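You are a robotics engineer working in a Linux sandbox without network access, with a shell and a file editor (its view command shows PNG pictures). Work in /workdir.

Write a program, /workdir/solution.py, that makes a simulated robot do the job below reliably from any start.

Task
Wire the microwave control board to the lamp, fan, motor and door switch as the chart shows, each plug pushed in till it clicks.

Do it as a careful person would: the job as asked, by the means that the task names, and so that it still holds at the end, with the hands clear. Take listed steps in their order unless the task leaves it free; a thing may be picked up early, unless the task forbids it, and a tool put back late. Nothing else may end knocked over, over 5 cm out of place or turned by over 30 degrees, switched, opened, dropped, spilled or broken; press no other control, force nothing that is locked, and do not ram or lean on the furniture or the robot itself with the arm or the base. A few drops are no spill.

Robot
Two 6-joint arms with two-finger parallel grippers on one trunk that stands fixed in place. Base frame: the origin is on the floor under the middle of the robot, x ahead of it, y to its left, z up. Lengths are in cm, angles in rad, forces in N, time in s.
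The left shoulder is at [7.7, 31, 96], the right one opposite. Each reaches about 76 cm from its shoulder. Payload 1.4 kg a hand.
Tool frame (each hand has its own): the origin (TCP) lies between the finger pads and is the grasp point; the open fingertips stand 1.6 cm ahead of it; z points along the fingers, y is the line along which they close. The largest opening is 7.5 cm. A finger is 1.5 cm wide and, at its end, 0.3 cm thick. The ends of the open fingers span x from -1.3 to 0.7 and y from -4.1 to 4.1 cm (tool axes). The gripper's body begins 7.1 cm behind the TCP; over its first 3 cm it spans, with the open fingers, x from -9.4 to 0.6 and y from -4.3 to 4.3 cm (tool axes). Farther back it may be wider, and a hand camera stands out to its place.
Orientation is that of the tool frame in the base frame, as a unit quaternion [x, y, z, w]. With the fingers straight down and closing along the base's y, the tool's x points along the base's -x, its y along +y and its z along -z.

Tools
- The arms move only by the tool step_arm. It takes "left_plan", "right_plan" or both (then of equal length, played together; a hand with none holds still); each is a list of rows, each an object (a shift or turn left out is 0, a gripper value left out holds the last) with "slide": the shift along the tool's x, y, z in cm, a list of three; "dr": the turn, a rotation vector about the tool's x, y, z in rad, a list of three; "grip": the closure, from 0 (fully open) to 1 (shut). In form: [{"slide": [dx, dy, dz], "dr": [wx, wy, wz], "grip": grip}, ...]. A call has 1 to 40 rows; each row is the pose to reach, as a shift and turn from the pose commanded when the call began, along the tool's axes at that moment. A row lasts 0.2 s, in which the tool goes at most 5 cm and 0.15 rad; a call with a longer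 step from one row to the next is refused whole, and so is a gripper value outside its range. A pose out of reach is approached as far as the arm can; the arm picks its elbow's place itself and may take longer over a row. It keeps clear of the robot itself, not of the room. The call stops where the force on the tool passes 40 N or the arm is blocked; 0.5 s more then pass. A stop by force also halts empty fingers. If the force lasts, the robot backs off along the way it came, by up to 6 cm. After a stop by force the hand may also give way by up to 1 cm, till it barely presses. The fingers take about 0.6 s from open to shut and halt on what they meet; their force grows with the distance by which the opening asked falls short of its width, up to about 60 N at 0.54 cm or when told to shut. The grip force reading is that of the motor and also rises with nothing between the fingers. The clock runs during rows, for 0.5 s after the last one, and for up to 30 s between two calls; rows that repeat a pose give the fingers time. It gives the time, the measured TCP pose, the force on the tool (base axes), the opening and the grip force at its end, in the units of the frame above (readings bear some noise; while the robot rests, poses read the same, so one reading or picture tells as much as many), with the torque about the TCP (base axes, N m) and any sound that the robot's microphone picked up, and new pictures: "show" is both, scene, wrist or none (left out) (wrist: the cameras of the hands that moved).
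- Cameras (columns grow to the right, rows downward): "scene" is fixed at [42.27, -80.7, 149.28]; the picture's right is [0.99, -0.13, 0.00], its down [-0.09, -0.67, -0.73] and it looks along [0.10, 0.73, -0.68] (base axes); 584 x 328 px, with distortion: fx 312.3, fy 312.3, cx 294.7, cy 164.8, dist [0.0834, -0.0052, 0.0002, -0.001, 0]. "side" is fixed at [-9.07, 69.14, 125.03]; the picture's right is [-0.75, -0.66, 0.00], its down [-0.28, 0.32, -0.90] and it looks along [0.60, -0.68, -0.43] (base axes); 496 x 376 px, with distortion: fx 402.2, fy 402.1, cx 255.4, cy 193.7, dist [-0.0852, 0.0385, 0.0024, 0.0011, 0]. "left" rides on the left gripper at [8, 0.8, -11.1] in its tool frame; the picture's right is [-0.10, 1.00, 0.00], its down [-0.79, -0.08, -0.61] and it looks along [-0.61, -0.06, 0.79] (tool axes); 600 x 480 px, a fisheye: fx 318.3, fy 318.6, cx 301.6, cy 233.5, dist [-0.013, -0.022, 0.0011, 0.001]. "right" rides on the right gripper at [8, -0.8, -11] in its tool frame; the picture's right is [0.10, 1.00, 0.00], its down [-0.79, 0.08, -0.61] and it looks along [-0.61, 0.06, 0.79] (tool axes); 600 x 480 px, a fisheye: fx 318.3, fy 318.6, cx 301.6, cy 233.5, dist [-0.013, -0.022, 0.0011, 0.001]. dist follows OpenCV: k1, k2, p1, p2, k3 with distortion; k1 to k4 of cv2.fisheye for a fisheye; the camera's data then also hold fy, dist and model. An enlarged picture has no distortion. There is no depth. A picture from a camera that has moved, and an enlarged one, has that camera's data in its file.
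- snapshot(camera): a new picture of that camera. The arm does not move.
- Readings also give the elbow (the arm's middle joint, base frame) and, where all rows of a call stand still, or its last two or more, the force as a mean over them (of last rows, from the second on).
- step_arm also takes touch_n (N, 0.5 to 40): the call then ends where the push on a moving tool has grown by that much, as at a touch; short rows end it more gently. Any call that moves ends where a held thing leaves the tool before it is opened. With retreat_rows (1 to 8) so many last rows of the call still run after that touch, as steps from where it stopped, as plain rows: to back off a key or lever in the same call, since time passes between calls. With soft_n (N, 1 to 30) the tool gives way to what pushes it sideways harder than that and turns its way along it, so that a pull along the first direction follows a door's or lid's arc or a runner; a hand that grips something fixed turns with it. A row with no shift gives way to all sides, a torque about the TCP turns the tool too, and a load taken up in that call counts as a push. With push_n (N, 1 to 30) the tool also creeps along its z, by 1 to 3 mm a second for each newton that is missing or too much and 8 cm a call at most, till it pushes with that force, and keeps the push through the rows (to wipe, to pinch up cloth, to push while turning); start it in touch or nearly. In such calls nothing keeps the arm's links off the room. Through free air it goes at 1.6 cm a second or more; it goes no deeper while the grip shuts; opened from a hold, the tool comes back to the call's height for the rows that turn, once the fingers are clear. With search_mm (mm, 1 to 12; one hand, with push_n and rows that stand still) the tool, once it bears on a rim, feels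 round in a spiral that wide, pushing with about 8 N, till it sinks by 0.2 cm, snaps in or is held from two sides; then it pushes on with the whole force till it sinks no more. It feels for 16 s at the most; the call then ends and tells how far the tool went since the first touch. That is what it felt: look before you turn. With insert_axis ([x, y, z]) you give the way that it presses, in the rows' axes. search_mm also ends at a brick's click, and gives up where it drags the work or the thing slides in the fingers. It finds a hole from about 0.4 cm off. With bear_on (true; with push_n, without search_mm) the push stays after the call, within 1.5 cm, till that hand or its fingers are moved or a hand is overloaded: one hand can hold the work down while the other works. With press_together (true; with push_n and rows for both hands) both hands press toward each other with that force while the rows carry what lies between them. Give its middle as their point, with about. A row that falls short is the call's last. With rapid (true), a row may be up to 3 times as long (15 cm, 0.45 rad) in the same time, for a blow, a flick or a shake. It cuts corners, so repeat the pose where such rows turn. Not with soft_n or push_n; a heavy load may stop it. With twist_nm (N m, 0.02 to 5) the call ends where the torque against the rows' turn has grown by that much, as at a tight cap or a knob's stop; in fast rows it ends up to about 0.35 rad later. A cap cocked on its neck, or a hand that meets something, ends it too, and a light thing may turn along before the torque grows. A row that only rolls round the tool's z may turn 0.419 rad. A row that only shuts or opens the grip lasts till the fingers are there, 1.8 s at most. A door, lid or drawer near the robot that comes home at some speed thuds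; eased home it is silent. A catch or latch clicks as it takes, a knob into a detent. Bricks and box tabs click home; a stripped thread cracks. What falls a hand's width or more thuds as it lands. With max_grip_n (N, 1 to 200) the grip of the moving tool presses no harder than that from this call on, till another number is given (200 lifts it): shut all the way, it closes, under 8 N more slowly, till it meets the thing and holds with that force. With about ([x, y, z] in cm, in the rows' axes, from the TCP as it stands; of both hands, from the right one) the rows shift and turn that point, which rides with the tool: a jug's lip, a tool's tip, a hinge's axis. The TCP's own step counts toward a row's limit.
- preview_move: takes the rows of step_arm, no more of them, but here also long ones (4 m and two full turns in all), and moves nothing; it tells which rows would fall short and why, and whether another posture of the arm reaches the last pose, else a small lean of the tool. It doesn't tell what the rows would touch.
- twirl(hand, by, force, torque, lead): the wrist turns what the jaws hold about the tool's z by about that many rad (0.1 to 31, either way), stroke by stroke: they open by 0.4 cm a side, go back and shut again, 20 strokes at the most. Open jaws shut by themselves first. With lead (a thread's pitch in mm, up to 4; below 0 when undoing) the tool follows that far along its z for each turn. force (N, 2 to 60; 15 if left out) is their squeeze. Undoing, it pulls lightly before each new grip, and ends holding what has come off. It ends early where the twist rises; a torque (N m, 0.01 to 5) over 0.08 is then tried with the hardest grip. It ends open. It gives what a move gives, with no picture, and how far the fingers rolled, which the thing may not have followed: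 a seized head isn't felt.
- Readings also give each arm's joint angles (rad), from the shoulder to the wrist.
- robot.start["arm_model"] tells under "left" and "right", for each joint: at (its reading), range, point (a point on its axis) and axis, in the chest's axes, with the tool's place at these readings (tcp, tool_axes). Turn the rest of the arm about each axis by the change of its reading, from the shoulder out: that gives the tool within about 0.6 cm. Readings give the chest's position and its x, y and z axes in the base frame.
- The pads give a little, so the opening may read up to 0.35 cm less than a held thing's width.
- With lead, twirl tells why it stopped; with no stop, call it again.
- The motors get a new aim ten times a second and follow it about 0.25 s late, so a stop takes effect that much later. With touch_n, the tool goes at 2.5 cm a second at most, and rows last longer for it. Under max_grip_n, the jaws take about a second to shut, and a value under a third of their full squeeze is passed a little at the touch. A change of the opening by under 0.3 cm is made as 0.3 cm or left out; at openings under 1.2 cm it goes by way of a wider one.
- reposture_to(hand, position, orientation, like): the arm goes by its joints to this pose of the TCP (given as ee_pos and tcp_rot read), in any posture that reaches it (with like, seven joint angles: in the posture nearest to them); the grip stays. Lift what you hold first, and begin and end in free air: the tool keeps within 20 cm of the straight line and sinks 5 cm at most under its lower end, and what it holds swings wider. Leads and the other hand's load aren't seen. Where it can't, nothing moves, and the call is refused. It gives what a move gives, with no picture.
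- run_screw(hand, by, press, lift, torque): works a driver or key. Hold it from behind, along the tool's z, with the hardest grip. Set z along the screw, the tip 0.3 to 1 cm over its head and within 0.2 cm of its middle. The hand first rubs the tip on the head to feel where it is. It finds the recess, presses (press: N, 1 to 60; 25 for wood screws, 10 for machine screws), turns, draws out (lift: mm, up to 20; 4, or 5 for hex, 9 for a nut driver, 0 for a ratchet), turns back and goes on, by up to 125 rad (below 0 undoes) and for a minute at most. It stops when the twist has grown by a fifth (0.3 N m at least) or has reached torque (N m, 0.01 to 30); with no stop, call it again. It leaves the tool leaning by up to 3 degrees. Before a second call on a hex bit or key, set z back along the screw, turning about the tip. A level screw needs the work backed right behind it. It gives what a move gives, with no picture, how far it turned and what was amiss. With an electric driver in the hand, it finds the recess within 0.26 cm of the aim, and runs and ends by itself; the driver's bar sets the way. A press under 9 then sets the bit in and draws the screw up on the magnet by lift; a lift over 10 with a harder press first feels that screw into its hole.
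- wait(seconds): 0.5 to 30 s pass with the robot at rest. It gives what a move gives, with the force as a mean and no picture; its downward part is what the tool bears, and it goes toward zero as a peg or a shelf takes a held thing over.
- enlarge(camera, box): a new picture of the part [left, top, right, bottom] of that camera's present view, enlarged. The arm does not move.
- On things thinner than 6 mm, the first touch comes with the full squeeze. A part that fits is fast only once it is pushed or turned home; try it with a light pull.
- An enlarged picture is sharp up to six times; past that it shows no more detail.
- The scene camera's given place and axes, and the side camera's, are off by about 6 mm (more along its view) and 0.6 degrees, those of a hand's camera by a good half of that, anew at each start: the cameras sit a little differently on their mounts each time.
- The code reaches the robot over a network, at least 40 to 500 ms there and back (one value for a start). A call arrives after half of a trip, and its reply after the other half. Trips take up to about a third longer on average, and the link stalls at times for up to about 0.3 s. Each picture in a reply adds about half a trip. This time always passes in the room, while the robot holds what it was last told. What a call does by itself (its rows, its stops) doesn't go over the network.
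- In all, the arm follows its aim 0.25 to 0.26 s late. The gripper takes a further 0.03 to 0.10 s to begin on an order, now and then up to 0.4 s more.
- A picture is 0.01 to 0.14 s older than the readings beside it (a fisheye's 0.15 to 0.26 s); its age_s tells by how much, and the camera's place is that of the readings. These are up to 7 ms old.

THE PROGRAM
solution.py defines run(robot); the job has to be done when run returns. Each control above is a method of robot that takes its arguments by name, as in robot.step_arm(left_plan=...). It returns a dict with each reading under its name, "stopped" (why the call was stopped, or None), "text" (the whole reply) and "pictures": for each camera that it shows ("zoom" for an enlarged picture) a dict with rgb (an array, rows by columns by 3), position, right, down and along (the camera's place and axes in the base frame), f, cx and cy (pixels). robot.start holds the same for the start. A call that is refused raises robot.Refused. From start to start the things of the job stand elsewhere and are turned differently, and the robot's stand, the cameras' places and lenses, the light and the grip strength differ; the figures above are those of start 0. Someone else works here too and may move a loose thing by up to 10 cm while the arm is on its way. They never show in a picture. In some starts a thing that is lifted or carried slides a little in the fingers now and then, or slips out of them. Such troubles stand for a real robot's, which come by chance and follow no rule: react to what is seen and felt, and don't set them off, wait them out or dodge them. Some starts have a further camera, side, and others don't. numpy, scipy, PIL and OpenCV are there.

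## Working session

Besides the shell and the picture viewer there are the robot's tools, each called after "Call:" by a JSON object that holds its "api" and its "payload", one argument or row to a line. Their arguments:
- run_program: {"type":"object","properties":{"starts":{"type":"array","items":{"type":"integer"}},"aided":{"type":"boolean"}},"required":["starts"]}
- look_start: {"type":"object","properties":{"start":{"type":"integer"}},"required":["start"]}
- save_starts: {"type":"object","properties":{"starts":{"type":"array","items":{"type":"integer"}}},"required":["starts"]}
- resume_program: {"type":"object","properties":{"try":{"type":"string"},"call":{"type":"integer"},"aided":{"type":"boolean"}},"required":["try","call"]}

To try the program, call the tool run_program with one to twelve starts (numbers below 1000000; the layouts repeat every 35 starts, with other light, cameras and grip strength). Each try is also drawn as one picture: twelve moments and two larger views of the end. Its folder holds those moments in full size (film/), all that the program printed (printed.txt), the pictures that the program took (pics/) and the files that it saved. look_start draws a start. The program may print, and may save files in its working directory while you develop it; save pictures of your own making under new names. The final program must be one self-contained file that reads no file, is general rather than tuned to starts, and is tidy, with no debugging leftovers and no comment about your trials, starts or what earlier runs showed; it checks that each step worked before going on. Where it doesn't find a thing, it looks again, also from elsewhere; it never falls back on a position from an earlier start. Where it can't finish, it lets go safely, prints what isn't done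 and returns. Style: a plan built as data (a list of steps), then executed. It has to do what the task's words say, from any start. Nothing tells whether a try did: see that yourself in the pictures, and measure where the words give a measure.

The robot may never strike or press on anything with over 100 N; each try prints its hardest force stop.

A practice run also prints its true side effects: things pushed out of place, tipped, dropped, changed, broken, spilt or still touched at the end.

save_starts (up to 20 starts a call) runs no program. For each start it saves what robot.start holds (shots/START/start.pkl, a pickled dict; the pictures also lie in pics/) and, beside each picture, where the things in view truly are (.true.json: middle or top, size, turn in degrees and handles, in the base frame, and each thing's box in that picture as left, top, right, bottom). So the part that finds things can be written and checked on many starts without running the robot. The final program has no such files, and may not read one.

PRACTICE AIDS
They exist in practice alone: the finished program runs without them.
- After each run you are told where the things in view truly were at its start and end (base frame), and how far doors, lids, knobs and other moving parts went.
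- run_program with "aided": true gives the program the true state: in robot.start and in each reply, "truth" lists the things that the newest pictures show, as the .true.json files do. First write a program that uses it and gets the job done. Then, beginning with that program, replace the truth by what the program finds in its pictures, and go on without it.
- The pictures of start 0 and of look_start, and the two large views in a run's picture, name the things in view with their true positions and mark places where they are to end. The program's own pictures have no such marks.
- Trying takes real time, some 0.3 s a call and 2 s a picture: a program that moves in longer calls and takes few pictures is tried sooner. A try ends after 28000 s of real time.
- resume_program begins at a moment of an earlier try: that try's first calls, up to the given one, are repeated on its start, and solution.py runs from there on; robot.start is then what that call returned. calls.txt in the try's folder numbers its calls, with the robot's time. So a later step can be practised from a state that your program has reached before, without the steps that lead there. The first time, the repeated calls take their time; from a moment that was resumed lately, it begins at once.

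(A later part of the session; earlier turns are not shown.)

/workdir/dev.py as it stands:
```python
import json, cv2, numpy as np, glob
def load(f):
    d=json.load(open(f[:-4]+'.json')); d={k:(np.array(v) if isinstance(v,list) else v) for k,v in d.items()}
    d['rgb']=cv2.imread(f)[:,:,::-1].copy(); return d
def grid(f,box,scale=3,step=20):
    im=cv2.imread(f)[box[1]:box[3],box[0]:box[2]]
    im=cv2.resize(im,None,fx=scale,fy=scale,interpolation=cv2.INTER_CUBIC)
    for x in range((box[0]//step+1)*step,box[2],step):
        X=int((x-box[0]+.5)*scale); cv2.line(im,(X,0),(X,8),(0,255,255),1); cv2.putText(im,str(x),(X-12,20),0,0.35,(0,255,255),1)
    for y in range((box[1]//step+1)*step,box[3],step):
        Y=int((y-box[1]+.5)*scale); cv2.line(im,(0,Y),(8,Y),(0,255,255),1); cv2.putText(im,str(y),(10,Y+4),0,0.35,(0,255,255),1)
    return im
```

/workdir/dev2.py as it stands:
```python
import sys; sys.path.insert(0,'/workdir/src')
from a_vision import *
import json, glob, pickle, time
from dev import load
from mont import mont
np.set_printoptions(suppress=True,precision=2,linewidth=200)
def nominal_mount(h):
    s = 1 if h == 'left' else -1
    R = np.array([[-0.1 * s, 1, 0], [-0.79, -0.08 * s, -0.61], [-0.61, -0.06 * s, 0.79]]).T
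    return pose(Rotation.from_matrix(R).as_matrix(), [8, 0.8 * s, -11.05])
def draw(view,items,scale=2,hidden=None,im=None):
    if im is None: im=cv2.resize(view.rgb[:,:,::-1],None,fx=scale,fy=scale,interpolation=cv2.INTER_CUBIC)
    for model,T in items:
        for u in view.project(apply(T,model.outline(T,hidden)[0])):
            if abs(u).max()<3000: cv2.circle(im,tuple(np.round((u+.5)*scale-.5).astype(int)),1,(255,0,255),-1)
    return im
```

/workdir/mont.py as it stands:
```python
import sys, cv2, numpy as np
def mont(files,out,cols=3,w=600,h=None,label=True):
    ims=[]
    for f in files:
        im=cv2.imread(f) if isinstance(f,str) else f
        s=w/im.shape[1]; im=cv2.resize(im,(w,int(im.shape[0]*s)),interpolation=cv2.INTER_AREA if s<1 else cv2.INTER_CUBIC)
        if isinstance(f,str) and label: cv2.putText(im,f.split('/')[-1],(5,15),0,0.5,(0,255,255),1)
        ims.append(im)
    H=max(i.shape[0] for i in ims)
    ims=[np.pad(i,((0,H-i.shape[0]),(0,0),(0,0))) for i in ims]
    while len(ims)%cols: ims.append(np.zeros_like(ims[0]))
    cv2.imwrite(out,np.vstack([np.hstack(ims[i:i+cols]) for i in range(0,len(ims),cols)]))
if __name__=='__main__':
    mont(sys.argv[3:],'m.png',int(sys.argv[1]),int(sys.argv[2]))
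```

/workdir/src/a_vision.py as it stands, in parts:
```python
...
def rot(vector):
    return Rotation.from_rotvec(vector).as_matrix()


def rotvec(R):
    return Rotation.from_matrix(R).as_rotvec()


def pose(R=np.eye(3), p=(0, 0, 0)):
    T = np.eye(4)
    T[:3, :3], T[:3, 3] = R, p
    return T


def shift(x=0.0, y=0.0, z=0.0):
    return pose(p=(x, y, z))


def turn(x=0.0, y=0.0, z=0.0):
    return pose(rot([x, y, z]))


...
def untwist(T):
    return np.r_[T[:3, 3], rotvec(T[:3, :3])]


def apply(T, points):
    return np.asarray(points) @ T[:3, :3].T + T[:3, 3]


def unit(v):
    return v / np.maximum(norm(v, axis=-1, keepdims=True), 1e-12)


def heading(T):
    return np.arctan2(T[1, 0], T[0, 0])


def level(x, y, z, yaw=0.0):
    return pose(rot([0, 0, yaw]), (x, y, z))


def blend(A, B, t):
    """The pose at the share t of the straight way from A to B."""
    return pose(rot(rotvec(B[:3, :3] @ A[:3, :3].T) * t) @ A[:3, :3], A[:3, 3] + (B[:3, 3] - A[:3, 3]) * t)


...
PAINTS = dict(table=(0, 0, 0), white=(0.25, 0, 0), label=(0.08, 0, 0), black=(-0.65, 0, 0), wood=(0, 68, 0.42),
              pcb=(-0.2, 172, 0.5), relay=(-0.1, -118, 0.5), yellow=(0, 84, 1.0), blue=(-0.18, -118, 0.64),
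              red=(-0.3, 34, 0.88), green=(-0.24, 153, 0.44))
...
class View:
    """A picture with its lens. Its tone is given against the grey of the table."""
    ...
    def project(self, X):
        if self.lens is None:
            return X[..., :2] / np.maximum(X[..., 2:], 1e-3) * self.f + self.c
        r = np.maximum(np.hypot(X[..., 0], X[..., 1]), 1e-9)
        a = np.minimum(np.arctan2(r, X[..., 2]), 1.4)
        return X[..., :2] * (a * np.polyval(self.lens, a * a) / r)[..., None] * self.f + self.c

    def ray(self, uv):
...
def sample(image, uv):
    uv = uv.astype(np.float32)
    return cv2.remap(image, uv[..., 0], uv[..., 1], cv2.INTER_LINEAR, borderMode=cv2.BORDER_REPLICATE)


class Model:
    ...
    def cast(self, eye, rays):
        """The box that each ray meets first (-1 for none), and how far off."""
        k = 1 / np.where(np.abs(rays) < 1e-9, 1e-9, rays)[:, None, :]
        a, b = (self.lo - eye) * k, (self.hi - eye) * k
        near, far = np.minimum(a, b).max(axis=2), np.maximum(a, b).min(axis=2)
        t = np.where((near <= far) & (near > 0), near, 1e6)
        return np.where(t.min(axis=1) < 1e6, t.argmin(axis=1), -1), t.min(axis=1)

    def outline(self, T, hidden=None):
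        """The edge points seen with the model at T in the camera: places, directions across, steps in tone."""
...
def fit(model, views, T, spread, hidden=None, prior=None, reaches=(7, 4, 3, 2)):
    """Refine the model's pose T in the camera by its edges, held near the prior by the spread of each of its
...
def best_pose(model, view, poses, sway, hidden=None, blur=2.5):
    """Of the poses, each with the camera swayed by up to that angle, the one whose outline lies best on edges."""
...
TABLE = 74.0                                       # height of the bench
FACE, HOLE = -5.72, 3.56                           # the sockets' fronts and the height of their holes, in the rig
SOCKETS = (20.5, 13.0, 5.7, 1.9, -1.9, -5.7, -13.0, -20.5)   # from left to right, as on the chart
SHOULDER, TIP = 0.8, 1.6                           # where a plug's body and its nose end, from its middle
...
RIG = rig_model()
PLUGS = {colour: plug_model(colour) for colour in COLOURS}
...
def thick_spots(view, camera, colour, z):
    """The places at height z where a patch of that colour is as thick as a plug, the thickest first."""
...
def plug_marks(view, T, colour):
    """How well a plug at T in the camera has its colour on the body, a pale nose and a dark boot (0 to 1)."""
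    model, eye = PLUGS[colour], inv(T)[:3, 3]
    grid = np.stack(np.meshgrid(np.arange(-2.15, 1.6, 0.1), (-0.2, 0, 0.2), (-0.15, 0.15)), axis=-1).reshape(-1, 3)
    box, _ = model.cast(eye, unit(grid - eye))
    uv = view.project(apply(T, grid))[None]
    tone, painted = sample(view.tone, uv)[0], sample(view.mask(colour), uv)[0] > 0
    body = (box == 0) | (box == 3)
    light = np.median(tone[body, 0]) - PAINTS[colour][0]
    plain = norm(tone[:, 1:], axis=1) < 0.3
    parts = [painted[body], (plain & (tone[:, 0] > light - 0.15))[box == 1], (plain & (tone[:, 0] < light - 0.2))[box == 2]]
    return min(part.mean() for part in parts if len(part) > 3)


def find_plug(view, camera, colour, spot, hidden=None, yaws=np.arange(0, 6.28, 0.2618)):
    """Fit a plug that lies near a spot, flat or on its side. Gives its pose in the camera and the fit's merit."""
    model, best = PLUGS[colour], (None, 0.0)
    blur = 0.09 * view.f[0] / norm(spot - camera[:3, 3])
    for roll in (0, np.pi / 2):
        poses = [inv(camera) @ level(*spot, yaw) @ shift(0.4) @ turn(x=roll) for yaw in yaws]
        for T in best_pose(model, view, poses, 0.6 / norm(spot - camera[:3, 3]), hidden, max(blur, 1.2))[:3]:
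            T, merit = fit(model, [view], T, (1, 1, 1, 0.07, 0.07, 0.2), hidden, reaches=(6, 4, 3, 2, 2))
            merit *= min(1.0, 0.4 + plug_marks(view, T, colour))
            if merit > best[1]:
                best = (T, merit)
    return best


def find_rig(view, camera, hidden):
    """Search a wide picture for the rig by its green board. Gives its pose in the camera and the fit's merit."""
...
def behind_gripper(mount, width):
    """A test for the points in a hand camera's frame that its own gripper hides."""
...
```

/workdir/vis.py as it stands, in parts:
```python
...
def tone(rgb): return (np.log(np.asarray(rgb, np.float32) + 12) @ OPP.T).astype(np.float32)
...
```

View /workdir/m.png

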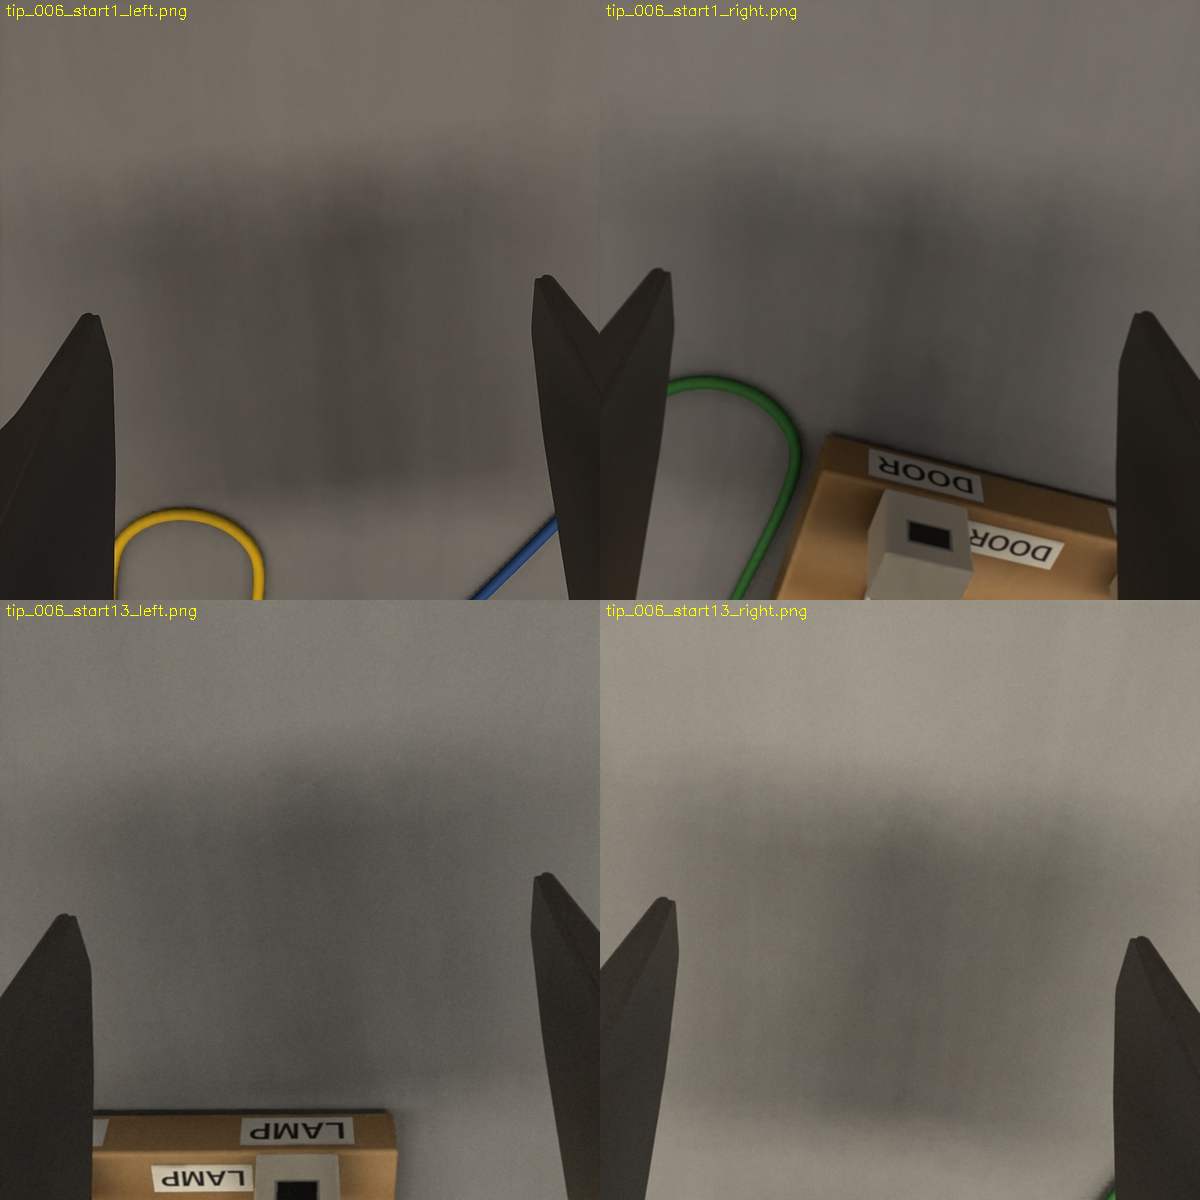

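```bash
cd /workdir && cat > t6.py <<'E'
from dev2 import *
ims=[]
for run in ('006_start1','006_start13','006_start3'):
    try: D=pickle.load(open(f'runs/{run}/log.pkl','rb'))
    except Exception as e: print(run,e); continue
    for L in D['log']:
        h=L['h']; v=View(L['pic']); hid=behind_gripper(nominal_mount(h),7.5)
        if h!='left': continue
        if L['tag']=='rig':
            T,q=find_rig(v,v.given,hid); E=v.given@T; fixR=rot(np.cross(E[:3,2],[0,0,1]))
        if L['tag']=='plugs':
            cam=pose(fixR@v.given[:3,:3],v.given[:3,3])
            for c in ('yellow','blue'):
                for sp in thick_spots(v,cam,c,TABLE+.65):
                    if sp[0]>85 or abs(sp[1])>65 or (sp[1]>0)!=(h=='left'): continue
                    T,q=find_plug(v,cam,c,sp,hid)
                    print(c,sp,round(q,2),plug_marks(v,T,c))
                    im=draw(v,[(PLUGS[c],T)],scale=8); u=(v.project(T[:3,3])*8).astype(int)
                    im=np.pad(im,((250,250),(250,250),(0,0)))
                    ims.append(im[u[1]:u[1]+500,u[0]:u[0]+500])
                    X=apply(T,[[1.2,0,.3],[0,0,.65],[-1.9,0,.3]]); print(sample(v.tone,v.project(X)[None])[0])
mont(ims,'m.png',4,330)
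E
python3 t6.py
```

```text
yellow [64.49 20.95 74.65] 0.35 0.0
[[ 0.22  0.06  0.38]
 [ 0.02  0.12  1.2 ]
 [-0.57  0.12  0.85]]
yellow [65.76 25.36 74.65] 0.33 0.0
[[ 0.17  0.08  0.58]
 [ 0.06  0.11  1.03]
 [-0.44  0.12  0.81]]
blue [62.42 35.29 74.65] 0.91 0.6326530612244898
[[ 0.26 -0.03 -0.07]
 [-0.15 -0.36 -0.65]
 [-0.53 -0.07 -0.2 ]]
blue [59.43 31.51 74.65] 0.92 0.66
[[ 0.24 -0.03 -0.08]
 [-0.15 -0.34 -0.64]
 [-0.55 -0.03 -0.1 ]]
yellow [76.9  39.04 74.65] 0.3 0.0
[[ 0.15  0.06  0.33]
 [ 0.05  0.11  0.9 ]
 [-0.37  0.12  0.97]]
yellow [74.95 34.33 74.65] 0.29 0.0
[[ 0.03  0.11  0.8 ]
 [-0.09  0.1   0.79]
 [-0.44  0.12  1.04]]
blue [63.46 54.21 74.65] 0.44 0.14035087719298245
[[ 0.2  -0.03 -0.09]
 [-0.19 -0.35 -0.64]
 [-0.54 -0.13 -0.36]]
blue [64.57 49.31 74.65] 0.53 0.23333333333333334
[[-0.03 -0.16 -0.34]
 [-0.18 -0.35 -0.64]
 [-0.55 -0.15 -0.37]]
006_start3 [Errno 2] No such file or directory: 'runs/006_start3/log.pkl'
```

View /workdir/m.png

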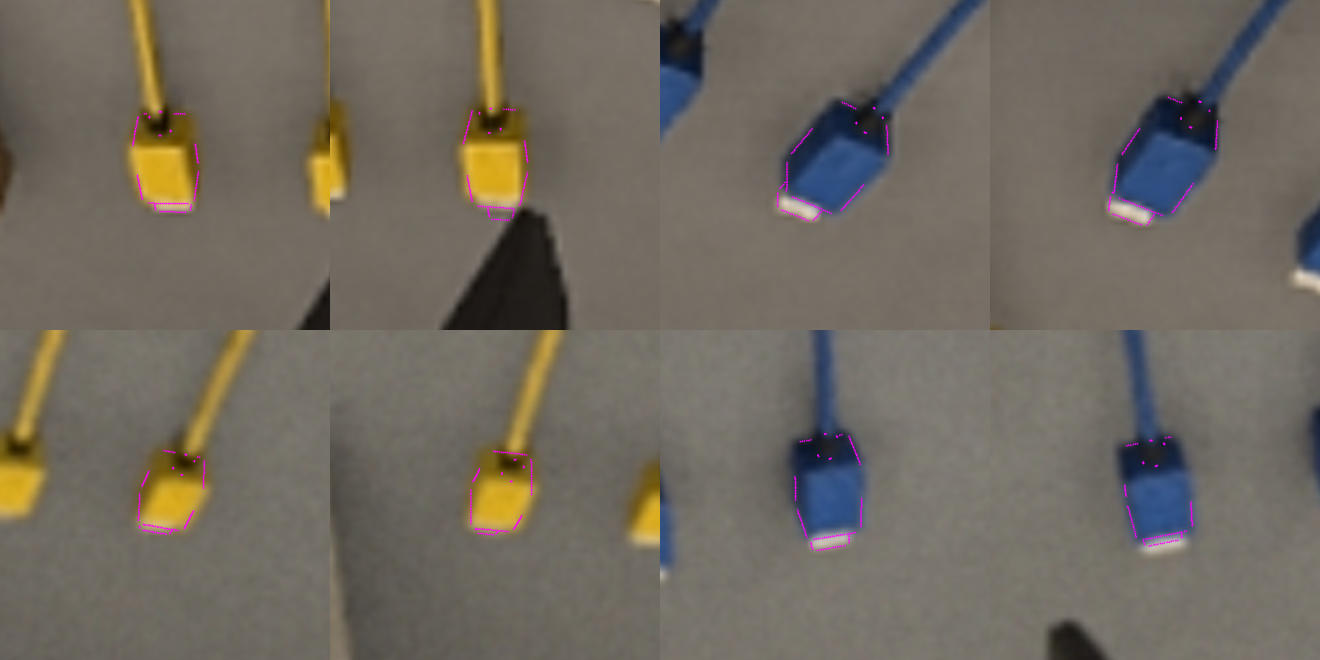

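```bash
cd /workdir && python3 - <<'E'
import re
s=open('src/a_vision.py').read()
old=s[s.index("    light = np.median(tone[body, 0])"):s.index("def find_plug")]
new='''    light = np.median(tone[body, 0]) - PAINTS[colour][0]
    pale = (norm(tone[:, 1:], axis=1) < 0.6 * PAINTS[colour][2]) & (tone[:, 0] > light - 0.1)
    parts = [painted[body], pale[box == 1], (tone[:, 0] < light - 0.3)[box == 2]]
    return np.mean([part.mean() for part in parts if len(part) > 3])


'''
s=s.replace(old,new).replace("merit *= min(1.0, 0.4 + plug_marks(view, T, colour))","merit *= min(1.0, 0.15 + plug_marks(view, T, colour))")
open('src/a_vision.py','w').write(s)
E
cat > src/b_hand.py <<'E'


# ---------------------------------------------------------------- the arms

JOINTS = [0, 1, 3, 4, 5, 6]                                    # the six joints among the seven readings
SLACK = np.array([6, 21, 14.5, 13, 11.5, 9.5]) / 1000          # how far friction lets each joint trail its aim
STIFFNESS = np.array([80, 75, 75, 15, 15, 15]) * 100.0         # N cm per rad
DOWN = turn(y=np.pi)                                           # fingers down, closing along y
OPEN = 7.5


class Trouble(Exception):
    """A step did not work out."""


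def facing(x, y, z, yaw=0.0, pitch=0.0):
    """A tool pose with the fingers down, tilted forward by pitch and turned by yaw."""
    return level(x, y, z, yaw) @ turn(y=-pitch) @ DOWN


class Arm:
    """One arm, led by its joints so that their friction and give can be allowed for."""

    def __init__(self, robot, side):
        self.robot, self.side, self.sign = robot, side, 1 if side == "left" else -1
        model, chest = robot.start["arm_model"][side], np.array([0, 0, robot.start["chest position"][2]])
        self.zero, self.limits = np.array(model["at"])[JOINTS], np.array(model["range"])[JOINTS]
        self.points, self.axes = np.array(model["point"])[JOINTS] + chest, unit(np.array(model["axis"])[JOINTS])
        self.tool = pose(Rotation.from_matrix(np.array(model["tool_axes"]).T).as_matrix(), model["tcp"] + chest)
        self.tilt, self.rise = np.zeros(3), 0.0                # how the hand truly lies against its readings
        self.aim = self.zero.copy()
        self.read(robot.start)

    def read(self, reply):
        self.reply = reply
        self.reading = pose(Rotation.from_quat(reply[self.side + "_tcp_rot"]).as_matrix(), reply[self.side + "_ee_pos"])
        self.width = reply[self.side + "_width"]
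        self.force = np.array(reply.get(self.side + "_mean force", reply[self.side + "_contact_force"]))
        self.q = np.array(reply[self.side + "_joint angles"])[JOINTS]
        T, J = self.forward(self.q)
        self.q = self.q + self.joint_step(J, self.reading, T, 3.0)
        return reply

    def forward(self, q):
        """The tool's pose at these joint angles, and its Jacobian."""
        R, t, axes, points = np.eye(3), np.zeros(3), [], []
        for axis, point, Ri in zip(self.axes, self.points, rot(self.axes * (q - self.zero)[:, None])):
            axes.append(R @ axis)
            points.append(R @ point + t)
            R, t = R @ Ri, t + R @ (point - Ri @ point)
        T = pose(R, t) @ self.tool
        return T, np.vstack([np.cross(axes, T[:3, 3] - points).T, np.transpose(axes)])

    @staticmethod
    def joint_step(J, goal, T, damping):
        weight = np.array([1, 1, 1, 20, 20, 20.0])
        miss, J = np.r_[goal[:3, 3] - T[:3, 3], rotvec(goal[:3, :3] @ T[:3, :3].T)] * weight, J * weight[:, None]
        return np.linalg.solve(J.T @ J + damping * np.eye(6), J.T @ miss)

    def corrected(self, T, way=1):
        """The true pose for a reading (way 1), or the reading for a true pose (way -1)."""
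        azimuth = np.arctan2(T[1, 3] - self.points[0, 1], T[0, 3] - self.points[0, 0])
        return pose(rot(rot([0, 0, azimuth]) @ self.tilt * way) @ T[:3, :3], T[:3, 3] + [0, 0, self.rise * way])

    @property
    def pose(self):
        return self.corrected(self.reading)

    def solve(self, T, q=None, margin=0.03):
        """The joint angles for a tool pose, that far inside the joints' ranges, or None."""
        goal = self.corrected(T, -1)
        if q is None:
            azimuth = np.arctan2(T[1, 3] - self.points[0, 1], T[0, 3] - self.points[0, 0])
            roll = (azimuth - np.arctan2(-T[0, 1], T[1, 1]) + np.pi) % (2 * np.pi) - np.pi
            q = np.array([azimuth, 0.7, 1.3, 0.8, np.pi / 2, roll])
        low, high = self.limits[:, 0] + margin, self.limits[:, 1] - margin
        low[2] = 0.3 + margin
        for _ in range(30):
            q = np.clip(q, low, high)
            now, J = self.forward(q)
            step = self.joint_step(J, goal, now, 0.2)
            if np.abs(step).max() < 1e-5:
                return q
            q = q + step * min(1.0, 0.4 / np.abs(step).max())
        return None

    def play(self, aims, grip=None, **options):
        """Send joint aims as rows, cut to the rows' limits."""
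        rows = []
        for aim in aims:
            last = rows[-1] if rows else self.aim
            step = untwist(inv(self.forward(last)[0]) @ self.forward(aim)[0])
            count = int(max(norm(step[:3]) / 4.5, norm(step[3:]) / 0.135)) + 1
            rows += [last + (aim - last) * (i + 1) / count for i in range(count)]
        for first in range(0, len(rows), 40):
            origin, part = inv(self.forward(self.aim)[0]), rows[first:first + 40]
            steps = [untwist(origin @ self.forward(aim)[0]).tolist() for aim in part]
            plan = [dict(slide=s[:3], dr=s[3:], **({} if grip is None else dict(grip=grip))) for s in steps]
            self.read(self.robot.step_arm(**{self.side + "_plan": plan}, **options))
            self.aim = part[-1]
            if self.reply["stopped"]:
                self.aim = self.q.copy()
                break
        return self.reply

    def route(self, goals, stride=3.0):
        """The joint angles along straight ways through the goals, or None where the arm can't follow them."""
        way, last = [self.q], self.pose
        for goal in goals:
            step = untwist(inv(last) @ goal)
            count = int(max(norm(step[:3]) / stride, norm(step[3:]) / (0.04 * stride))) + 1
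            for i in range(count):
                way.append(self.solve(blend(last, goal, (i + 1) / count), way[-1]))
                if way[-1] is None:
                    return None
            last = goal
        return way

    def follow(self, way, rest=2, **options):
        """Go along joint angles, with each aim ahead by its joint's slack, easing into the last one."""
        way = [*way[:-1], *(way[-1] + (way[-2] - way[-1]) * share for share in (0.4, 0.1, 0))]
        aims, lead, anchor = [], self.aim - self.q, way[0]
        for q in way[1:]:
            moving = np.abs(q - anchor) > 0.0012
            lead, anchor = np.where(moving, SLACK * np.sign(q - anchor), lead), np.where(moving, q, anchor)
            aims.append(q + lead)
        return self.play(aims + aims[-1:] * rest, **options)

    def move(self, *goals, stride=3.0, **options):
        way = self.route(goals, stride)
        if way is None:
            raise Trouble(f"the {self.side} arm can't reach there")
        if self.follow(way, **options)["stopped"]:
            raise Trouble(f"the {self.side} arm was stopped: {self.reply['stopped']}")

    def settle(self, goal, within=0.06, tries=5):
        """Go to a pose and nudge the joints until the readings agree with it."""
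        self.move(goal, stride=1.5)
        target, extra = self.solve(goal, self.q), np.zeros(6)
        for _ in range(tries):
            miss = untwist(inv(goal) @ self.pose)
            if norm(miss[:3]) < within and norm(miss[3:]) < 0.02:
                break
            before = self.q
            wanted = target - before
            active = np.abs(wanted) * [40, 40, 30, 20, 20, 5] > 0.35 * within
            self.play([np.where(active, target + (SLACK + extra) * np.sign(wanted), self.aim)] * 2)
            stuck = active & (np.abs(self.q - before) < 0.4 * np.abs(wanted))
            extra = np.where(stuck, extra + 0.002, np.where(np.sign(target - self.q) != np.sign(wanted), -0.002, extra))

    def grip(self, width, **options):
        return self.play([self.aim] * 3, grip=1 - width / OPEN, **options)


class Hand(Arm):
    """An arm with its camera."""

    def __init__(self, robot, side):
        super().__init__(robot, side)
        self.view = View(robot.start["pictures"][side])
        self.mount = inv(self.reading) @ self.view.given

    @property
    def camera(self):
        return self.pose @ self.mount

    @property
    def hidden(self):
        return behind_gripper(self.mount, self.width)

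    def look(self):
        self.view = View(self.robot.snapshot(camera=self.side)["pictures"][self.side])
        return self.view

    def zoom(self, points, least=100):
        """An enlarged picture that holds these points (base frame)."""
        uv = self.view.project(apply(inv(self.camera), points))
        half = min(max(least, *np.ptp(uv, axis=0)) / 2, 200)
        middle = np.clip((uv.min(axis=0) + uv.max(axis=0)) / 2, half, self.view.size - half)
        box = np.r_[middle - half, middle + half].round().astype(int).tolist()
        return View(self.robot.enlarge(camera=self.side, box=box)["pictures"]["zoom"], self.view.grey)

    def learn(self, T, height, tilt=1.0):
        """Correct the readings by a thing at T in the camera that is known to lie level at that height."""
        azimuth = np.arctan2(self.reading[1, 3] - self.points[0, 1], self.reading[0, 3] - self.points[0, 0])
        self.tilt = self.tilt + tilt * rot([0, 0, -azimuth]) @ np.cross((self.camera @ T)[:3, 2], [0, 0, 1])
        self.rise += height - (self.camera @ T)[2, 3]
        seen = self.camera @ T
        return level(*seen[:3, 3], heading(seen))

    def calibrate(self):
        """Find where the camera truly sits on the hand from the two open fingertips, seen against the bench."""
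        tips = np.array([[0.62, side * (self.width / 2 + 0.13), 1.6] for side in (-1, 1)])
        view = self.zoom(apply(self.pose, np.r_[tips + [0, -0.8, 0], tips + [0, 0.8, 0]]))
        rays = []
        for u, v in view.project(apply(inv(self.mount), tips)).astype(int):
            top, left = max(v - 55, 0), max(u - 45, 0)
            patch = view.tone[top:v + 55, left:u + 45]
            low, high = np.percentile(patch[..., 0], (3, 60))
            dark = (patch[..., 0] < (low + high) / 2) & (norm(patch[..., 1:], axis=2) < 0.25)
            _, labels, stats, _ = cv2.connectedComponentsWithStats(dark.astype(np.uint8))
            if high - low < 0.15 or len(stats) < 2:
                return False
            rows, columns = np.nonzero(labels == 1 + stats[1:, cv2.CC_STAT_AREA].argmax())
            rays.append(view.ray([left + columns[rows <= rows.min() + 4].mean(), top + rows.min()]))
        rays = np.array(rays) @ self.mount[:3, :3].T
        across = [np.eye(3) - np.outer(ray, ray) for ray in rays]
        eye = np.linalg.solve(sum(across), sum(A @ tip for A, tip in zip(across, tips)))
        print(self.side, 'mount', self.mount[:3, 3], eye) #D
        if norm(eye - self.mount[:3, 3]) > 1.3:
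            return False
        self.mount[:3, 3] = eye
        return True
E
cat > build.sh <<'E'
#!/bin/bash
# build.sh            -> a b c d with debug lines
# build.sh final      -> without debug lines
# build.sh FILE       -> a b (c) + FILE
cd /workdir
if [ "$1" = final ]; then cat src/[a-d]_*.py | grep -v '#D$' > solution.py
elif [ -z "$1" ]; then cat src/[a-d]_*.py > solution.py
else cat src/[a-c]_*.py "$1" > solution.py; fi
python3 -c "import ast;ast.parse(open('/workdir/solution.py').read())" && wc -l solution.py
E
chmod +x build.sh
cat > e1.py <<'E'

import pickle
np.set_printoptions(suppress=True,precision=2,linewidth=200)
N=[0]
def dbg(view,items,tag,hidden=None):
    im=view.rgb[:,:,::-1].copy()
    for model,T in items:
        for u in view.project(apply(T,model.outline(T,hidden)[0])):
            if abs(u).max()<3000: cv2.circle(im,tuple(np.round(u).astype(int)),1,(255,0,255),-1)
    N[0]+=1; cv2.imwrite(f'd{N[0]:03d}_{tag}.jpg',im)
def show(T): 
    return np.r_[T[:3,3],np.degrees(rotvec(T[:3,:3]))]
def hold(pitch): return shift(-0.85,0,-0.3) @ turn(y=-pitch) @ DOWN @ shift(-0.65,0,-1.6)
def plugpts(P): return apply(P,[[x,y,z] for x in (-2.9,2.3) for y in (-1.5,1.5) for z in (-1,1)])
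def run(robot):
    H=Hand(robot,'left'); c='yellow'
    print(H.q, H.solve(H.pose))
    H.move(facing(34,14,84,0,0)); H.look(); print(H.calibrate())
    H.move(facing(40,12,93,0,.45)); v=H.look(); T,m=find_rig(v,H.camera,H.hidden); rig=H.learn(T,TABLE); print('rig',show(rig),m,np.degrees(H.tilt),H.rise)
    dbg(v,[(RIG,T)],'rig',H.hidden)
    H.move(facing(44,32,90,0,.45)); v=H.look()
    spots=sorted(thick_spots(v,H.camera,c,TABLE+.65)[:2],key=lambda p:p[1]); print(spots)
    z=H.zoom(plugpts(level(*spots[0])))
    T,m=find_plug(z,H.camera,c,spots[0],H.hidden); dbg(z,[(PLUGS[c],T)],'plug'); P=H.learn(T,TABLE+.655,0); print('plug',show(H.camera@T),m,H.rise)
    pitch=0.44
    H.grip(3.4)
    for up in (5,2,0.8,0):
        G=shift(z=up)@P@hold(pitch)
        H.settle(G,0.1); print('miss',untwist(inv(G)@H.pose),H.force)
        z=H.zoom(plugpts(P)); T0=inv(H.camera)@P
        T=best_pose(PLUGS[c],z,[T0],0.06,H.hidden,8)[0]
        T,m=fit(PLUGS[c],[z],T,(1,1,1,.03,.03,.1),H.hidden); dbg(z,[(PLUGS[c],T)],'plug',H.hidden)
        print(up,'plug',show(H.camera@T),m); P=H.learn(T,TABLE+.655,0)
    H.settle(P@hold(pitch),0.1)
    H.grip(0); print(H.width,H.reply['text'])
    def inhand(B):
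        z=H.zoom(plugpts(H.pose@B)); T=best_pose(PLUGS[c],z,[inv(H.mount)@B],0.03,H.hidden,8)[0]
        T,m=fit(PLUGS[c],[z],T,(.3,.3,.3,.02,.1,.02),H.hidden); dbg(z,[(PLUGS[c],T)],'held',H.hidden)
        B=H.mount@T; print('inhand',show(hold(pitch)@B),m); return B
    B=inhand(inv(hold(pitch)))
    H.move(shift(z=4)@H.pose); B=inhand(B)
    S=rig@shift(FACE-SHOULDER,SOCKETS[3],HOLE)
    here=inv(rig)@H.pose@B
    H.move(rig@shift(FACE-7,here[1,3],HOLE+2)@inv(B),show='both')
    H.move(S@shift(-5,0,2)@inv(B),show='both')
    B=inhand(B)
    for back,up in ((3,0.5),(1.6,0),(1.1,0),(1.1,0)):
        G=S@shift(-back,0,up)@inv(B); H.settle(G); print('miss',untwist(inv(G)@H.pose),H.force)
        v=H.look(); z=H.zoom(np.r_[plugpts(H.pose@B),apply(S,[[2.8,-1.6,1],[2.8,1.6,1]])])
        T0=inv(H.camera)@rig; hid=H.hidden
        pm=PLUGS[c]; Tp=inv(H.mount)@B
        def hidden(X):
            L=inv(Tp); return hid(X)|(pm.cast(L[:3,3],unit(X@L[:3,:3].T))[0]>=0)
        T=best_pose(RIG,v,[T0],0.05,hidden,2.5)[0]
        T,m=fit(RIG,[v],T,(2,2,2,.1,.1,.1),hidden); T,m=fit(RIG,[v,z],T,(2,2,2,.1,.1,.1),hidden,reaches=(3,2,2))
        dbg(v,[(RIG,T)],'rig',hidden); dbg(z,[(RIG,T)],'sock',hidden)
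        rig=H.learn(T,TABLE); S=rig@shift(FACE-SHOULDER,SOCKETS[3],HOLE)
        print(back,'rig',show(rig),round(m,2),np.degrees(H.tilt),H.rise,'nose',show(inv(S)@H.pose@B@shift(TIP)))
    pickle.dump(dict(rig=rig,B=B,aim=H.aim,tilt=H.tilt,rise=H.rise,mount=H.mount),open('state.pkl','wb'))
    H.settle(S@shift(-1.1)@inv(B))
    q0=H.q.copy(); axis=S[:3,0]
    for i in range(1,25):
        d=min(i*0.2,1.1); F=max(0,(i-3)*1.5)
        q=H.solve(S@shift(-1.1+d)@inv(B),H.q); J=H.forward(q)[1]
        r=H.play([q+SLACK*np.sign(q-q0)+J[:3].T@(axis*F)/STIFFNESS]*2)
        print(d,F,show(inv(S)@H.pose@B),H.force,r['stopped'],[l for l in r['text'].split('\n') if 'ound' in l or 'click' in l])
        if 'click' in r['text'] or r['stopped']: break
    print(r['text'])
    z=H.zoom(np.r_[plugpts(H.pose@B),apply(S,[[2.8,-1.6,1],[2.8,1.6,1]])])
    H.play([H.q]*3); H.grip(3.0); H.move(shift(-2,0,6)@H.pose,show='both')
E
./build.sh e1.py
```

```text
641 solution.py
```

Call:
{"api": "run_program", "payload": {
  "starts": [0],
  "aided": true
}}

```text
start 0: the program crashed; ended at 14 s after 8 calls; force stops 0; side effects: none; picture: runs/007_start0/film.png
truly, at the start (base frame, cm): yellow harness lead middle [43.0, 30.6, 74.2]; yellow harness plug middle [53.7, 29.7, 74.6], turned -108.0 degrees; yellow harness plug middle [52.2, 25.2, 74.6], turned -108.0 degrees; blue harness lead middle [48.6, 43.8, 74.2]; blue harness plug middle [59.3, 43.0, 74.6], turned -108.0 degrees; blue harness plug middle [57.8, 38.4, 74.6], turned -108.0 degrees; red harness lead middle [58.8, -46.8, 74.2]; red harness plug middle [67.5, -40.5, 74.6], turned -67.0 degrees; red harness plug middle [69.4, -44.9, 74.6], turned -67.0 degrees; green harness lead middle [46.0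, -31.3, 74.2]; green harness plug middle [56.8, -30.5, 74.6], turned -99.0 degrees; green harness plug middle [56.0, -35.3, 74.6], turned -99.0 degrees
truly, at the end (base frame, cm): yellow harness lead middle [43.0, 30.6, 74.2]; yellow harness plug middle [53.7, 29.7, 74.6], turned -108.0 degrees; yellow harness plug middle [52.2, 25.2, 74.6], turned -108.0 degrees; blue harness lead middle [48.6, 43.8, 74.2]; blue harness plug middle [59.3, 43.0, 74.6], turned -108.0 degrees; blue harness plug middle [57.8, 38.4, 74.6], turned -108.0 degrees; red harness lead middle [58.8, -46.8, 74.2]; red harness plug middle [67.5, -40.5, 74.6], turned -67.0 degrees; red harness plug middle [69.4, -44.9, 74.6], turned -67.0 degrees; green harness lead middle [46.0, -31.3, 74.2]; green harness plug middle [56.8, -30.5, 74.6], turned -99.0 degrees; green harness plug middle [56.0, -35.3, 74.6], turned -99.0 degrees; test rig middle [51.8, -3.4, 77.6], turned -98.0 degrees
[-0.53  0.1   1.56  1.48  1.58 -0.52] [-0.53  0.1   1.56  1.48  1.58 -0.52]
left mount [  7.99   0.78 -11.09] [  8.06   1.17 -11.6 ]
True
rig [ 51.08  -3.94  74.     0.     0.   -11.7 ] 0.7854406130268199 [ 0.94 -2.27  0.  ] 0.47171948381605944
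[array([165.71, -76.68,  74.65]), array([53.73, 29.42, 74.65])]
Traceback (most recent call last):
ValueError: not enough values to unpack (expected 2, got 0)

During handling of the above exception, another exception occurred:

Traceback (most recent call last):
  File "solution.py", line 595, in run
    T,m=find_plug(z,H.camera,c,spots[0],H.hidden); dbg(z,[(PLUGS[c],T)],'plug'); P=H.learn(T,TABLE+.655,0); print('plug',show(H.camera@T),m,H.rise)
                                                   ~~~^^^^^^^^^^^^^^^^^^^^^^^^^
  File "solution.py", line 579, in dbg
    for u in view.project(apply(T,model.outline(T,hidden)[0])):
                                  ~~~~~~~~~~~~~^^^^^^^^^^
  File "solution.py", line 155, in outline
    eye = inv(T)[:3, 3]
          ~~~^^^
numpy.linalg.LinAlgError: 0-dimensional array given. Array must be at least two-dimensional
```

```bash
cd /workdir && sed -i 's/spots=sorted(thick_spots(v,H.camera,c,TABLE+.65)\[:2\],key=lambda p:p\[1\])/spots=sorted([p for p in thick_spots(v,H.camera,c,TABLE+.65) if p[0]<85 and 0<p[1]<60][:2],key=lambda p:p[1])/; s/facing(44,32,90,0,.45)/facing(40,30,90,0,.3)/' e1.py && ./build.sh e1.py
```

```text
641 solution.py
```

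Call:
{"api": "run_program", "payload": {
  "starts": [0],
  "aided": true
}}

```text
start 0: the program ran to its end; ended at 138 s after 113 calls; force stops 0; side effects: none; picture: runs/008_start0/film.png
truly, at the start (base frame, cm): yellow harness lead middle [43.0, 30.6, 74.2]; yellow harness plug middle [53.7, 29.7, 74.6], turned -108.0 degrees; yellow harness plug middle [52.2, 25.2, 74.6], turned -108.0 degrees; blue harness lead middle [48.6, 43.8, 74.2]; blue harness plug middle [59.3, 43.0, 74.6], turned -108.0 degrees; blue harness plug middle [57.8, 38.4, 74.6], turned -108.0 degrees; red harness lead middle [58.8, -46.8, 74.2]; red harness plug middle [67.5, -40.5, 74.6], turned -67.0 degrees; red harness plug middle [69.4, -44.9, 74.6], turned -67.0 degrees; green harness lead middle [46.0, -31.3, 74.2]; green harness plug middle [56.8, -30.5, 74.6], turned -99.0 degrees; green harness plug middle [56.0, -35.3, 74.6], turned -99.0 degrees
truly, at the end (base frame, cm): yellow harness lead middle [48.6, 6.3, 75.8]; yellow harness plug middle [49.9, 22.3, 74.6], turned -15.0 degrees; yellow harness plug middle [59.5, -2.8, 75.4], turned -87.0 degrees; blue harness lead middle [48.6, 43.8, 74.2]; blue harness plug middle [59.3, 43.0, 74.6], turned -108.0 degrees; blue harness plug middle [57.8, 38.4, 74.6], turned -108.0 degrees; red harness lead middle [58.8, -46.8, 74.2]; red harness plug middle [67.5, -40.5, 74.6], turned -67.0 degrees; red harness plug middle [69.4, -44.9, 74.6], turned -67.0 degrees; green harness lead middle [46.0, -31.3, 74.2]; green harness plug middle [56.8, -30.5, 74.6], turned -99.0 degrees; green harness plug middle [56.0, -35.3, 74.6], turned -99.0 degrees; test rig middle [51.8, -3.4, 77.6], turned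 -98.0 degrees; wiring chart middle [79.1, -2.5, 87.3], turned -75.0 degrees
4 0 [-0.76 -0.1   0.01 -0.17  0.11 -0.01] [-4.3  3.6  0.3] None []
0.6000000000000001 0 [-0.7  -0.06  0.01  0.04  0.13 -0.43] [-4.2  3.5  1.1] None []
0.8 1.5 [ 0.29  0.01  0.46 -0.44 -0.84  0.15] [-3.8  2.8 -0.2] None []
1.0 3.0 [ 1.05  0.01  0.71 -0.72 -1.92  0.3 ] [-2.8  1.4  1.5] None []
1.1 4.5 [ 1.37 -0.11  0.88 -0.91 -2.28  0.26] [-5.7  3.1  0.5] None []
1.1 6.0 [ 1.41 -0.1   0.9  -0.93 -2.28  0.37] [-6.7  3.1  0. ] None []
1.1 7.5 [ 1.44 -0.07  0.91 -0.92 -2.39  0.38] [-6.7  3.1  0.2] None []
1.1 9.0 [ 1.48 -0.06  0.92 -0.94 -2.39  0.49] [-8.4  3.1 -0.1] None []
1.1 10.5 [ 1.53 -0.05  0.94 -1.04 -2.54  0.45] [-7.9  1.7  0.8] None []
1.1 12.0 [ 1.57 -0.04  0.95 -1.07 -2.52  0.58] [-9.6  3.5 -0.3] None []
1.1 13.5 [  6.55  -0.12   3.56  -3.44 -11.72   2.65] [-1.3  0.1 -0.7] None []
1.1 15.0 [  7.72  -0.12   4.15  -4.01 -14.29   3.16] [ 0.6 -0.9  0.5] None []
1.1 16.5 [  8.38  -0.12   4.47  -4.06 -15.97   3.57] [-1.   0.4  0.1] None []
1.1 18.0 [  8.96   0.01   4.74  -4.52 -17.11   4.02] [-0.6  1.2 -1. ] None []
1.1 19.5 [  9.66   0.12   5.27  -4.85 -18.49   4.49] [-1.1  0.6 -1.6] None []
1.1 21.0 [ 10.3    0.16   5.67  -5.02 -20.07   4.87] [-1.2  1.6 -1.3] None []
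1.1 22.5 [ 11.26   0.29   6.51  -5.33 -21.96   5.44] [ 0.   0.1 -1.6] None []
1.1 24.0 [ 11.82   0.3    6.92  -5.53 -23.33   5.82] [-1.4 -0.5 -2.1] None []
1.1 25.5 [ 12.53   0.5    7.38  -6.09 -24.76   6.23] [-1.2 -0.2 -1.7] None []
1.1 27.0 [ 13.25   0.59   8.2   -5.97 -26.37   6.9 ] [-0.7  0.5 -2.1] None []
1.1 28.5 [ 14.12   0.71   8.94  -6.71 -28.33   7.26] [ 1.   0.  -1.9] None []
1.1 30.0 [ 14.7    0.85   9.44  -7.19 -29.82   7.8 ] [ 0.5 -1.1 -1.7] None []
1.1 31.5 [ 15.29   1.    10.09  -7.2  -31.32   8.45] [ 1.  -1.1 -2.1] None []
time_s: 132.0
left_ee_pos: [58.84, -1.98, 88.39]
left_tcp_rot: [0.015, 0.898, -0.096, 0.429]
left_contact_force: [1.0, -1.1, -2.1]
left_torque: [0.0, 0.07, -0.01]
left_width: 1.4
left_grasp_force: 60.4
left_joint angles: [0.588, 0.838, 0.0, 1.253, 0.171, 1.845, 0.424]
left_elbow: [24.01, 18.01, 113.71]
right_ee_pos: [25.42, -47.52, 96.07]
right_tcp_rot: [0.005, 1.0, -0.003, -0.003]
right_contact_force: [0.4, -0.4, 0.3]
right_torque: [-0.01, 0.0, 0.02]
right_width: 7.5
right_grasp_force: 0.0
right_joint angles: [-0.632, 0.093, 0.0, 1.805, 1.243, 1.578, -0.62]
right_elbow: [9.6, -32.59, 122.29]
left joints allow a turn about the tool's z of: [2.443, -1.571]
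chest position: [0.01, -0.02, 96.01]
chest axes: [[1.0, 0.0, 0.0], [0.0, 1.0, 0.0], [0.0, 0.0, 1.0]]
```

```bash
cd /workdir/runs/008_start0 && head -c 5200 printed.txt | grep -v '^right\|^left_\|^chest'; ls; python3 ../../mont.py 4 400 d00[2-9]*.jpg d01[1357]*.jpg
```

```text
[-0.53  0.1   1.56  1.48  1.58 -0.52] [-0.53  0.1   1.56  1.48  1.58 -0.52]
left mount [  7.99   0.78 -11.09] [  8.06   1.17 -11.6 ]
True
rig [ 51.05  -3.97  74.     0.     0.   -11.84] 0.7962085308056872 [ 0.91 -2.35  0.  ] 0.46242419434403814
[array([51.86, 24.53, 74.65]), array([53.89, 29.  , 74.65])]
plug [ 53.05  24.22  74.66   1.03   1.48 -21.66] 0.9072164948453608 1.0829564610536124
miss [ 0.07 -0.    0.02 -0.    0.    0.  ] [ 0.3  0.2 -2.2]
5 plug [ 52.75  25.1   75.4   -0.5    2.97 -21.26] 0.926829268292683
miss [ 0.01  0.03 -0.04 -0.    0.    0.  ] [ 1.6 -1.5 -0.9]
2 plug [ 53.19  25.    74.13   0.63  -0.31 -20.34] 0.8349514563106796
miss [ 0.16  0.05  0.03 -0.    0.   -0.01] [ 3.7 -0.3 -2.2]
0.8 plug [ 53.19  24.99  74.73   0.66   0.83 -20.46] 0.782608695652174
miss [ 0.06  0.03 -0.25  0.    0.01 -0.  ] [-2.5  0.2  6.4]
0 plug [ 53.14  24.94  74.58   0.73   0.99 -20.62] 0.73
1.4 time_s: 54.2
left joints allow a turn about the tool's z of: [1.745, -2.443]
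inhand [ 0.66 -0.31 -0.59 -0.17 -3.63 -0.18] 0.5679012345679012
inhand [ 0.81 -0.32 -0.69 -0.   -4.55  0.08] 0.625
inhand [ 0.49 -0.23 -0.5   0.33 -2.84  1.11] 0.6428571428571429
miss [ 0.18  0.08  0.13 -0.    0.    0.  ] [-2.9  1.5 -0.2]
3 rig [ 51.85  -3.59  74.     0.     0.   -11.28] 0.86 [ 1.26 -1.72  0.  ] 0.2860811424860259 nose [-2.22 -0.34 -0.3   0.73  0.55 -0.54]
miss [ 0.13  0.1   0.04 -0.    0.    0.  ] [-0.6  1.3 -1.6]
1.6 rig [ 51.88  -3.51  74.     0.     0.   -11.41] 0.87 [ 1.02 -1.51  0.  ] 0.24889804701184914 nose [-0.14  0.   -0.15 -0.01  0.57  0.14]
miss [ 0.28 -0.03  0.11 -0.    0.    0.01] [ 0.8 -0.7 -0.3]
1.1 rig [ 51.73  -3.61  74.     0.     0.   -11.52] 0.85 [ 1.03 -1.54  0.  ] 0.3099263795491112 nose [ 0.4   0.08 -0.16  0.24  0.09 -0.17]
miss [-0.06 -0.03 -0.06  0.   -0.    0.  ] [ 3.8 -2.5 -1.2]
1.1 rig [ 51.78  -3.68  74.     0.     0.   -11.67] 0.86 [ 1.11 -1.55  0.  ] 0.22730363818466515 nose [ 0.47  0.01  0.    0.07 -0.09  0.05]
0.2 0 [-0.8  -0.33  0.03 -0.21 -0.25 -0.26] [-1.9  2.3  0.5] None []
0.4 0 [-0.76 -0.1   0.01 -0.17  0.11 -0.01] [-4.3  3.6  0.3] None []
0.6000000000000001 0 [-0.7  -0.06  0.01  0.04  0.13 -0.43] [-4.2  3.5  1.1] None []
0.8 1.5 [ 0.29  0.01  0.46 -0.44 -0.84  0.15] [-3.8  2.8 -0.2] None []
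1.0 3.0 [ 1.05  0.01  0.71 -0.72 -1.92  0.3 ] [-2.8  1.4  1.5] None []
1.1 4.5 [ 1.37 -0.11  0.88 -0.91 -2.28  0.26] [-5.7  3.1  0.5] None []
1.1 6.0 [ 1.41 -0.1   0.9  -0.93 -2.28  0.37] [-6.7  3.1  0. ] None []
1.1 7.5 [ 1.44 -0.07  0.91 -0.92 -2.39  0.38] [-6.7  3.1  0.2] None []
1.1 9.0 [ 1.48 -0.06  0.92 -0.94 -2.39  0.49] [-8.4  3.1 -0.1] None []
1.1 10.5 [ 1.53 -0.05  0.94 -1.04 -2.54  0.45] [-7.9  1.7  0.8] None []
1.1 12.0 [ 1.57 -0.04  0.95 -1.07 -2.52  0.58] [-9.6  3.5 -0.3] None []
1.1 13.5 [  6.55  -0.12   3.56  -3.44 -11.72   2.65] [-1.3  0.1 -0.7] None []
1.1 15.0 [  7.72  -0.12   4.15  -4.01 -14.29   3.16] [ 0.6 -0.9  0.5] None []
1.1 16.5 [  8.38  -0.12   4.47  -4.06 -15.97   3.57] [-1.   0.4  0.1] None []
1.1 18.0 [  8.96   0.01   4.74  -4.52 -17.11   4.02] [-0.6  1.2 -1. ] None []
1.1 19.5 [  9.66   0.12   5.27  -4.85 -18.49   4.49] [-1.1  0.6 -1.6] None []
1.1 21.0 [ 10.3    0.16   5.67  -5.02 -20.07   4.87] [-1.2  1.6 -1.3] None []
1.1 22.5 [ 11.26   0.29   6.51  -5.33 -21.96   5.44] [ 0.   0.1 -1.6] None []
1.1 24.0 [ 11.82   0.3    6.92  -5.53 -23.33   5.82] [-1.4 -0.5 -2.1] None []
1.1 25.5 [ 12.53   0.5    7.38  -6.09 -24.76   6.23] [-1.2 -0.2 -1.7] None []
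1.1 27.0 [ 13.25   0.59   8.2   -5.97 -26.37   6.9 ] [-0.7  0.5 -2.1] None []
1.1 28.5 [ 14.12   0.71   8.94  -6.71 -28.33   7.26] [ 1.   0.  -1.9] None []
1.1 30.0 [ 14.7    0.85   9.44  -7.19 -29.82   7.8 ] [ 0.5 -1.1 -1.7] None []
1.1 31.5 [ 15.29   1.    10.09  -7.2  -31.32   8.45] [ 1.  -1.1 -2.1] None []
time_s: 132.0
left joints allow a turn about the tool's z of: [2.443, -1.571]
calls.txt
d001_rig.jpg
d002_plug.jpg
d003_plug.jpg
d004_plug.jpg
d005_plug.jpg
d006_plug.jpg
d007_held.jpg
d008_held.jpg
d009_held.jpg
d010_rig.jpg
d011_sock.jpg
d012_rig.jpg
d013_sock.jpg
d014_rig.jpg
d015_sock.jpg
d016_rig.jpg
d017_sock.jpg
film
film.png
pics
printed.txt
solution.py
state.pkl
```

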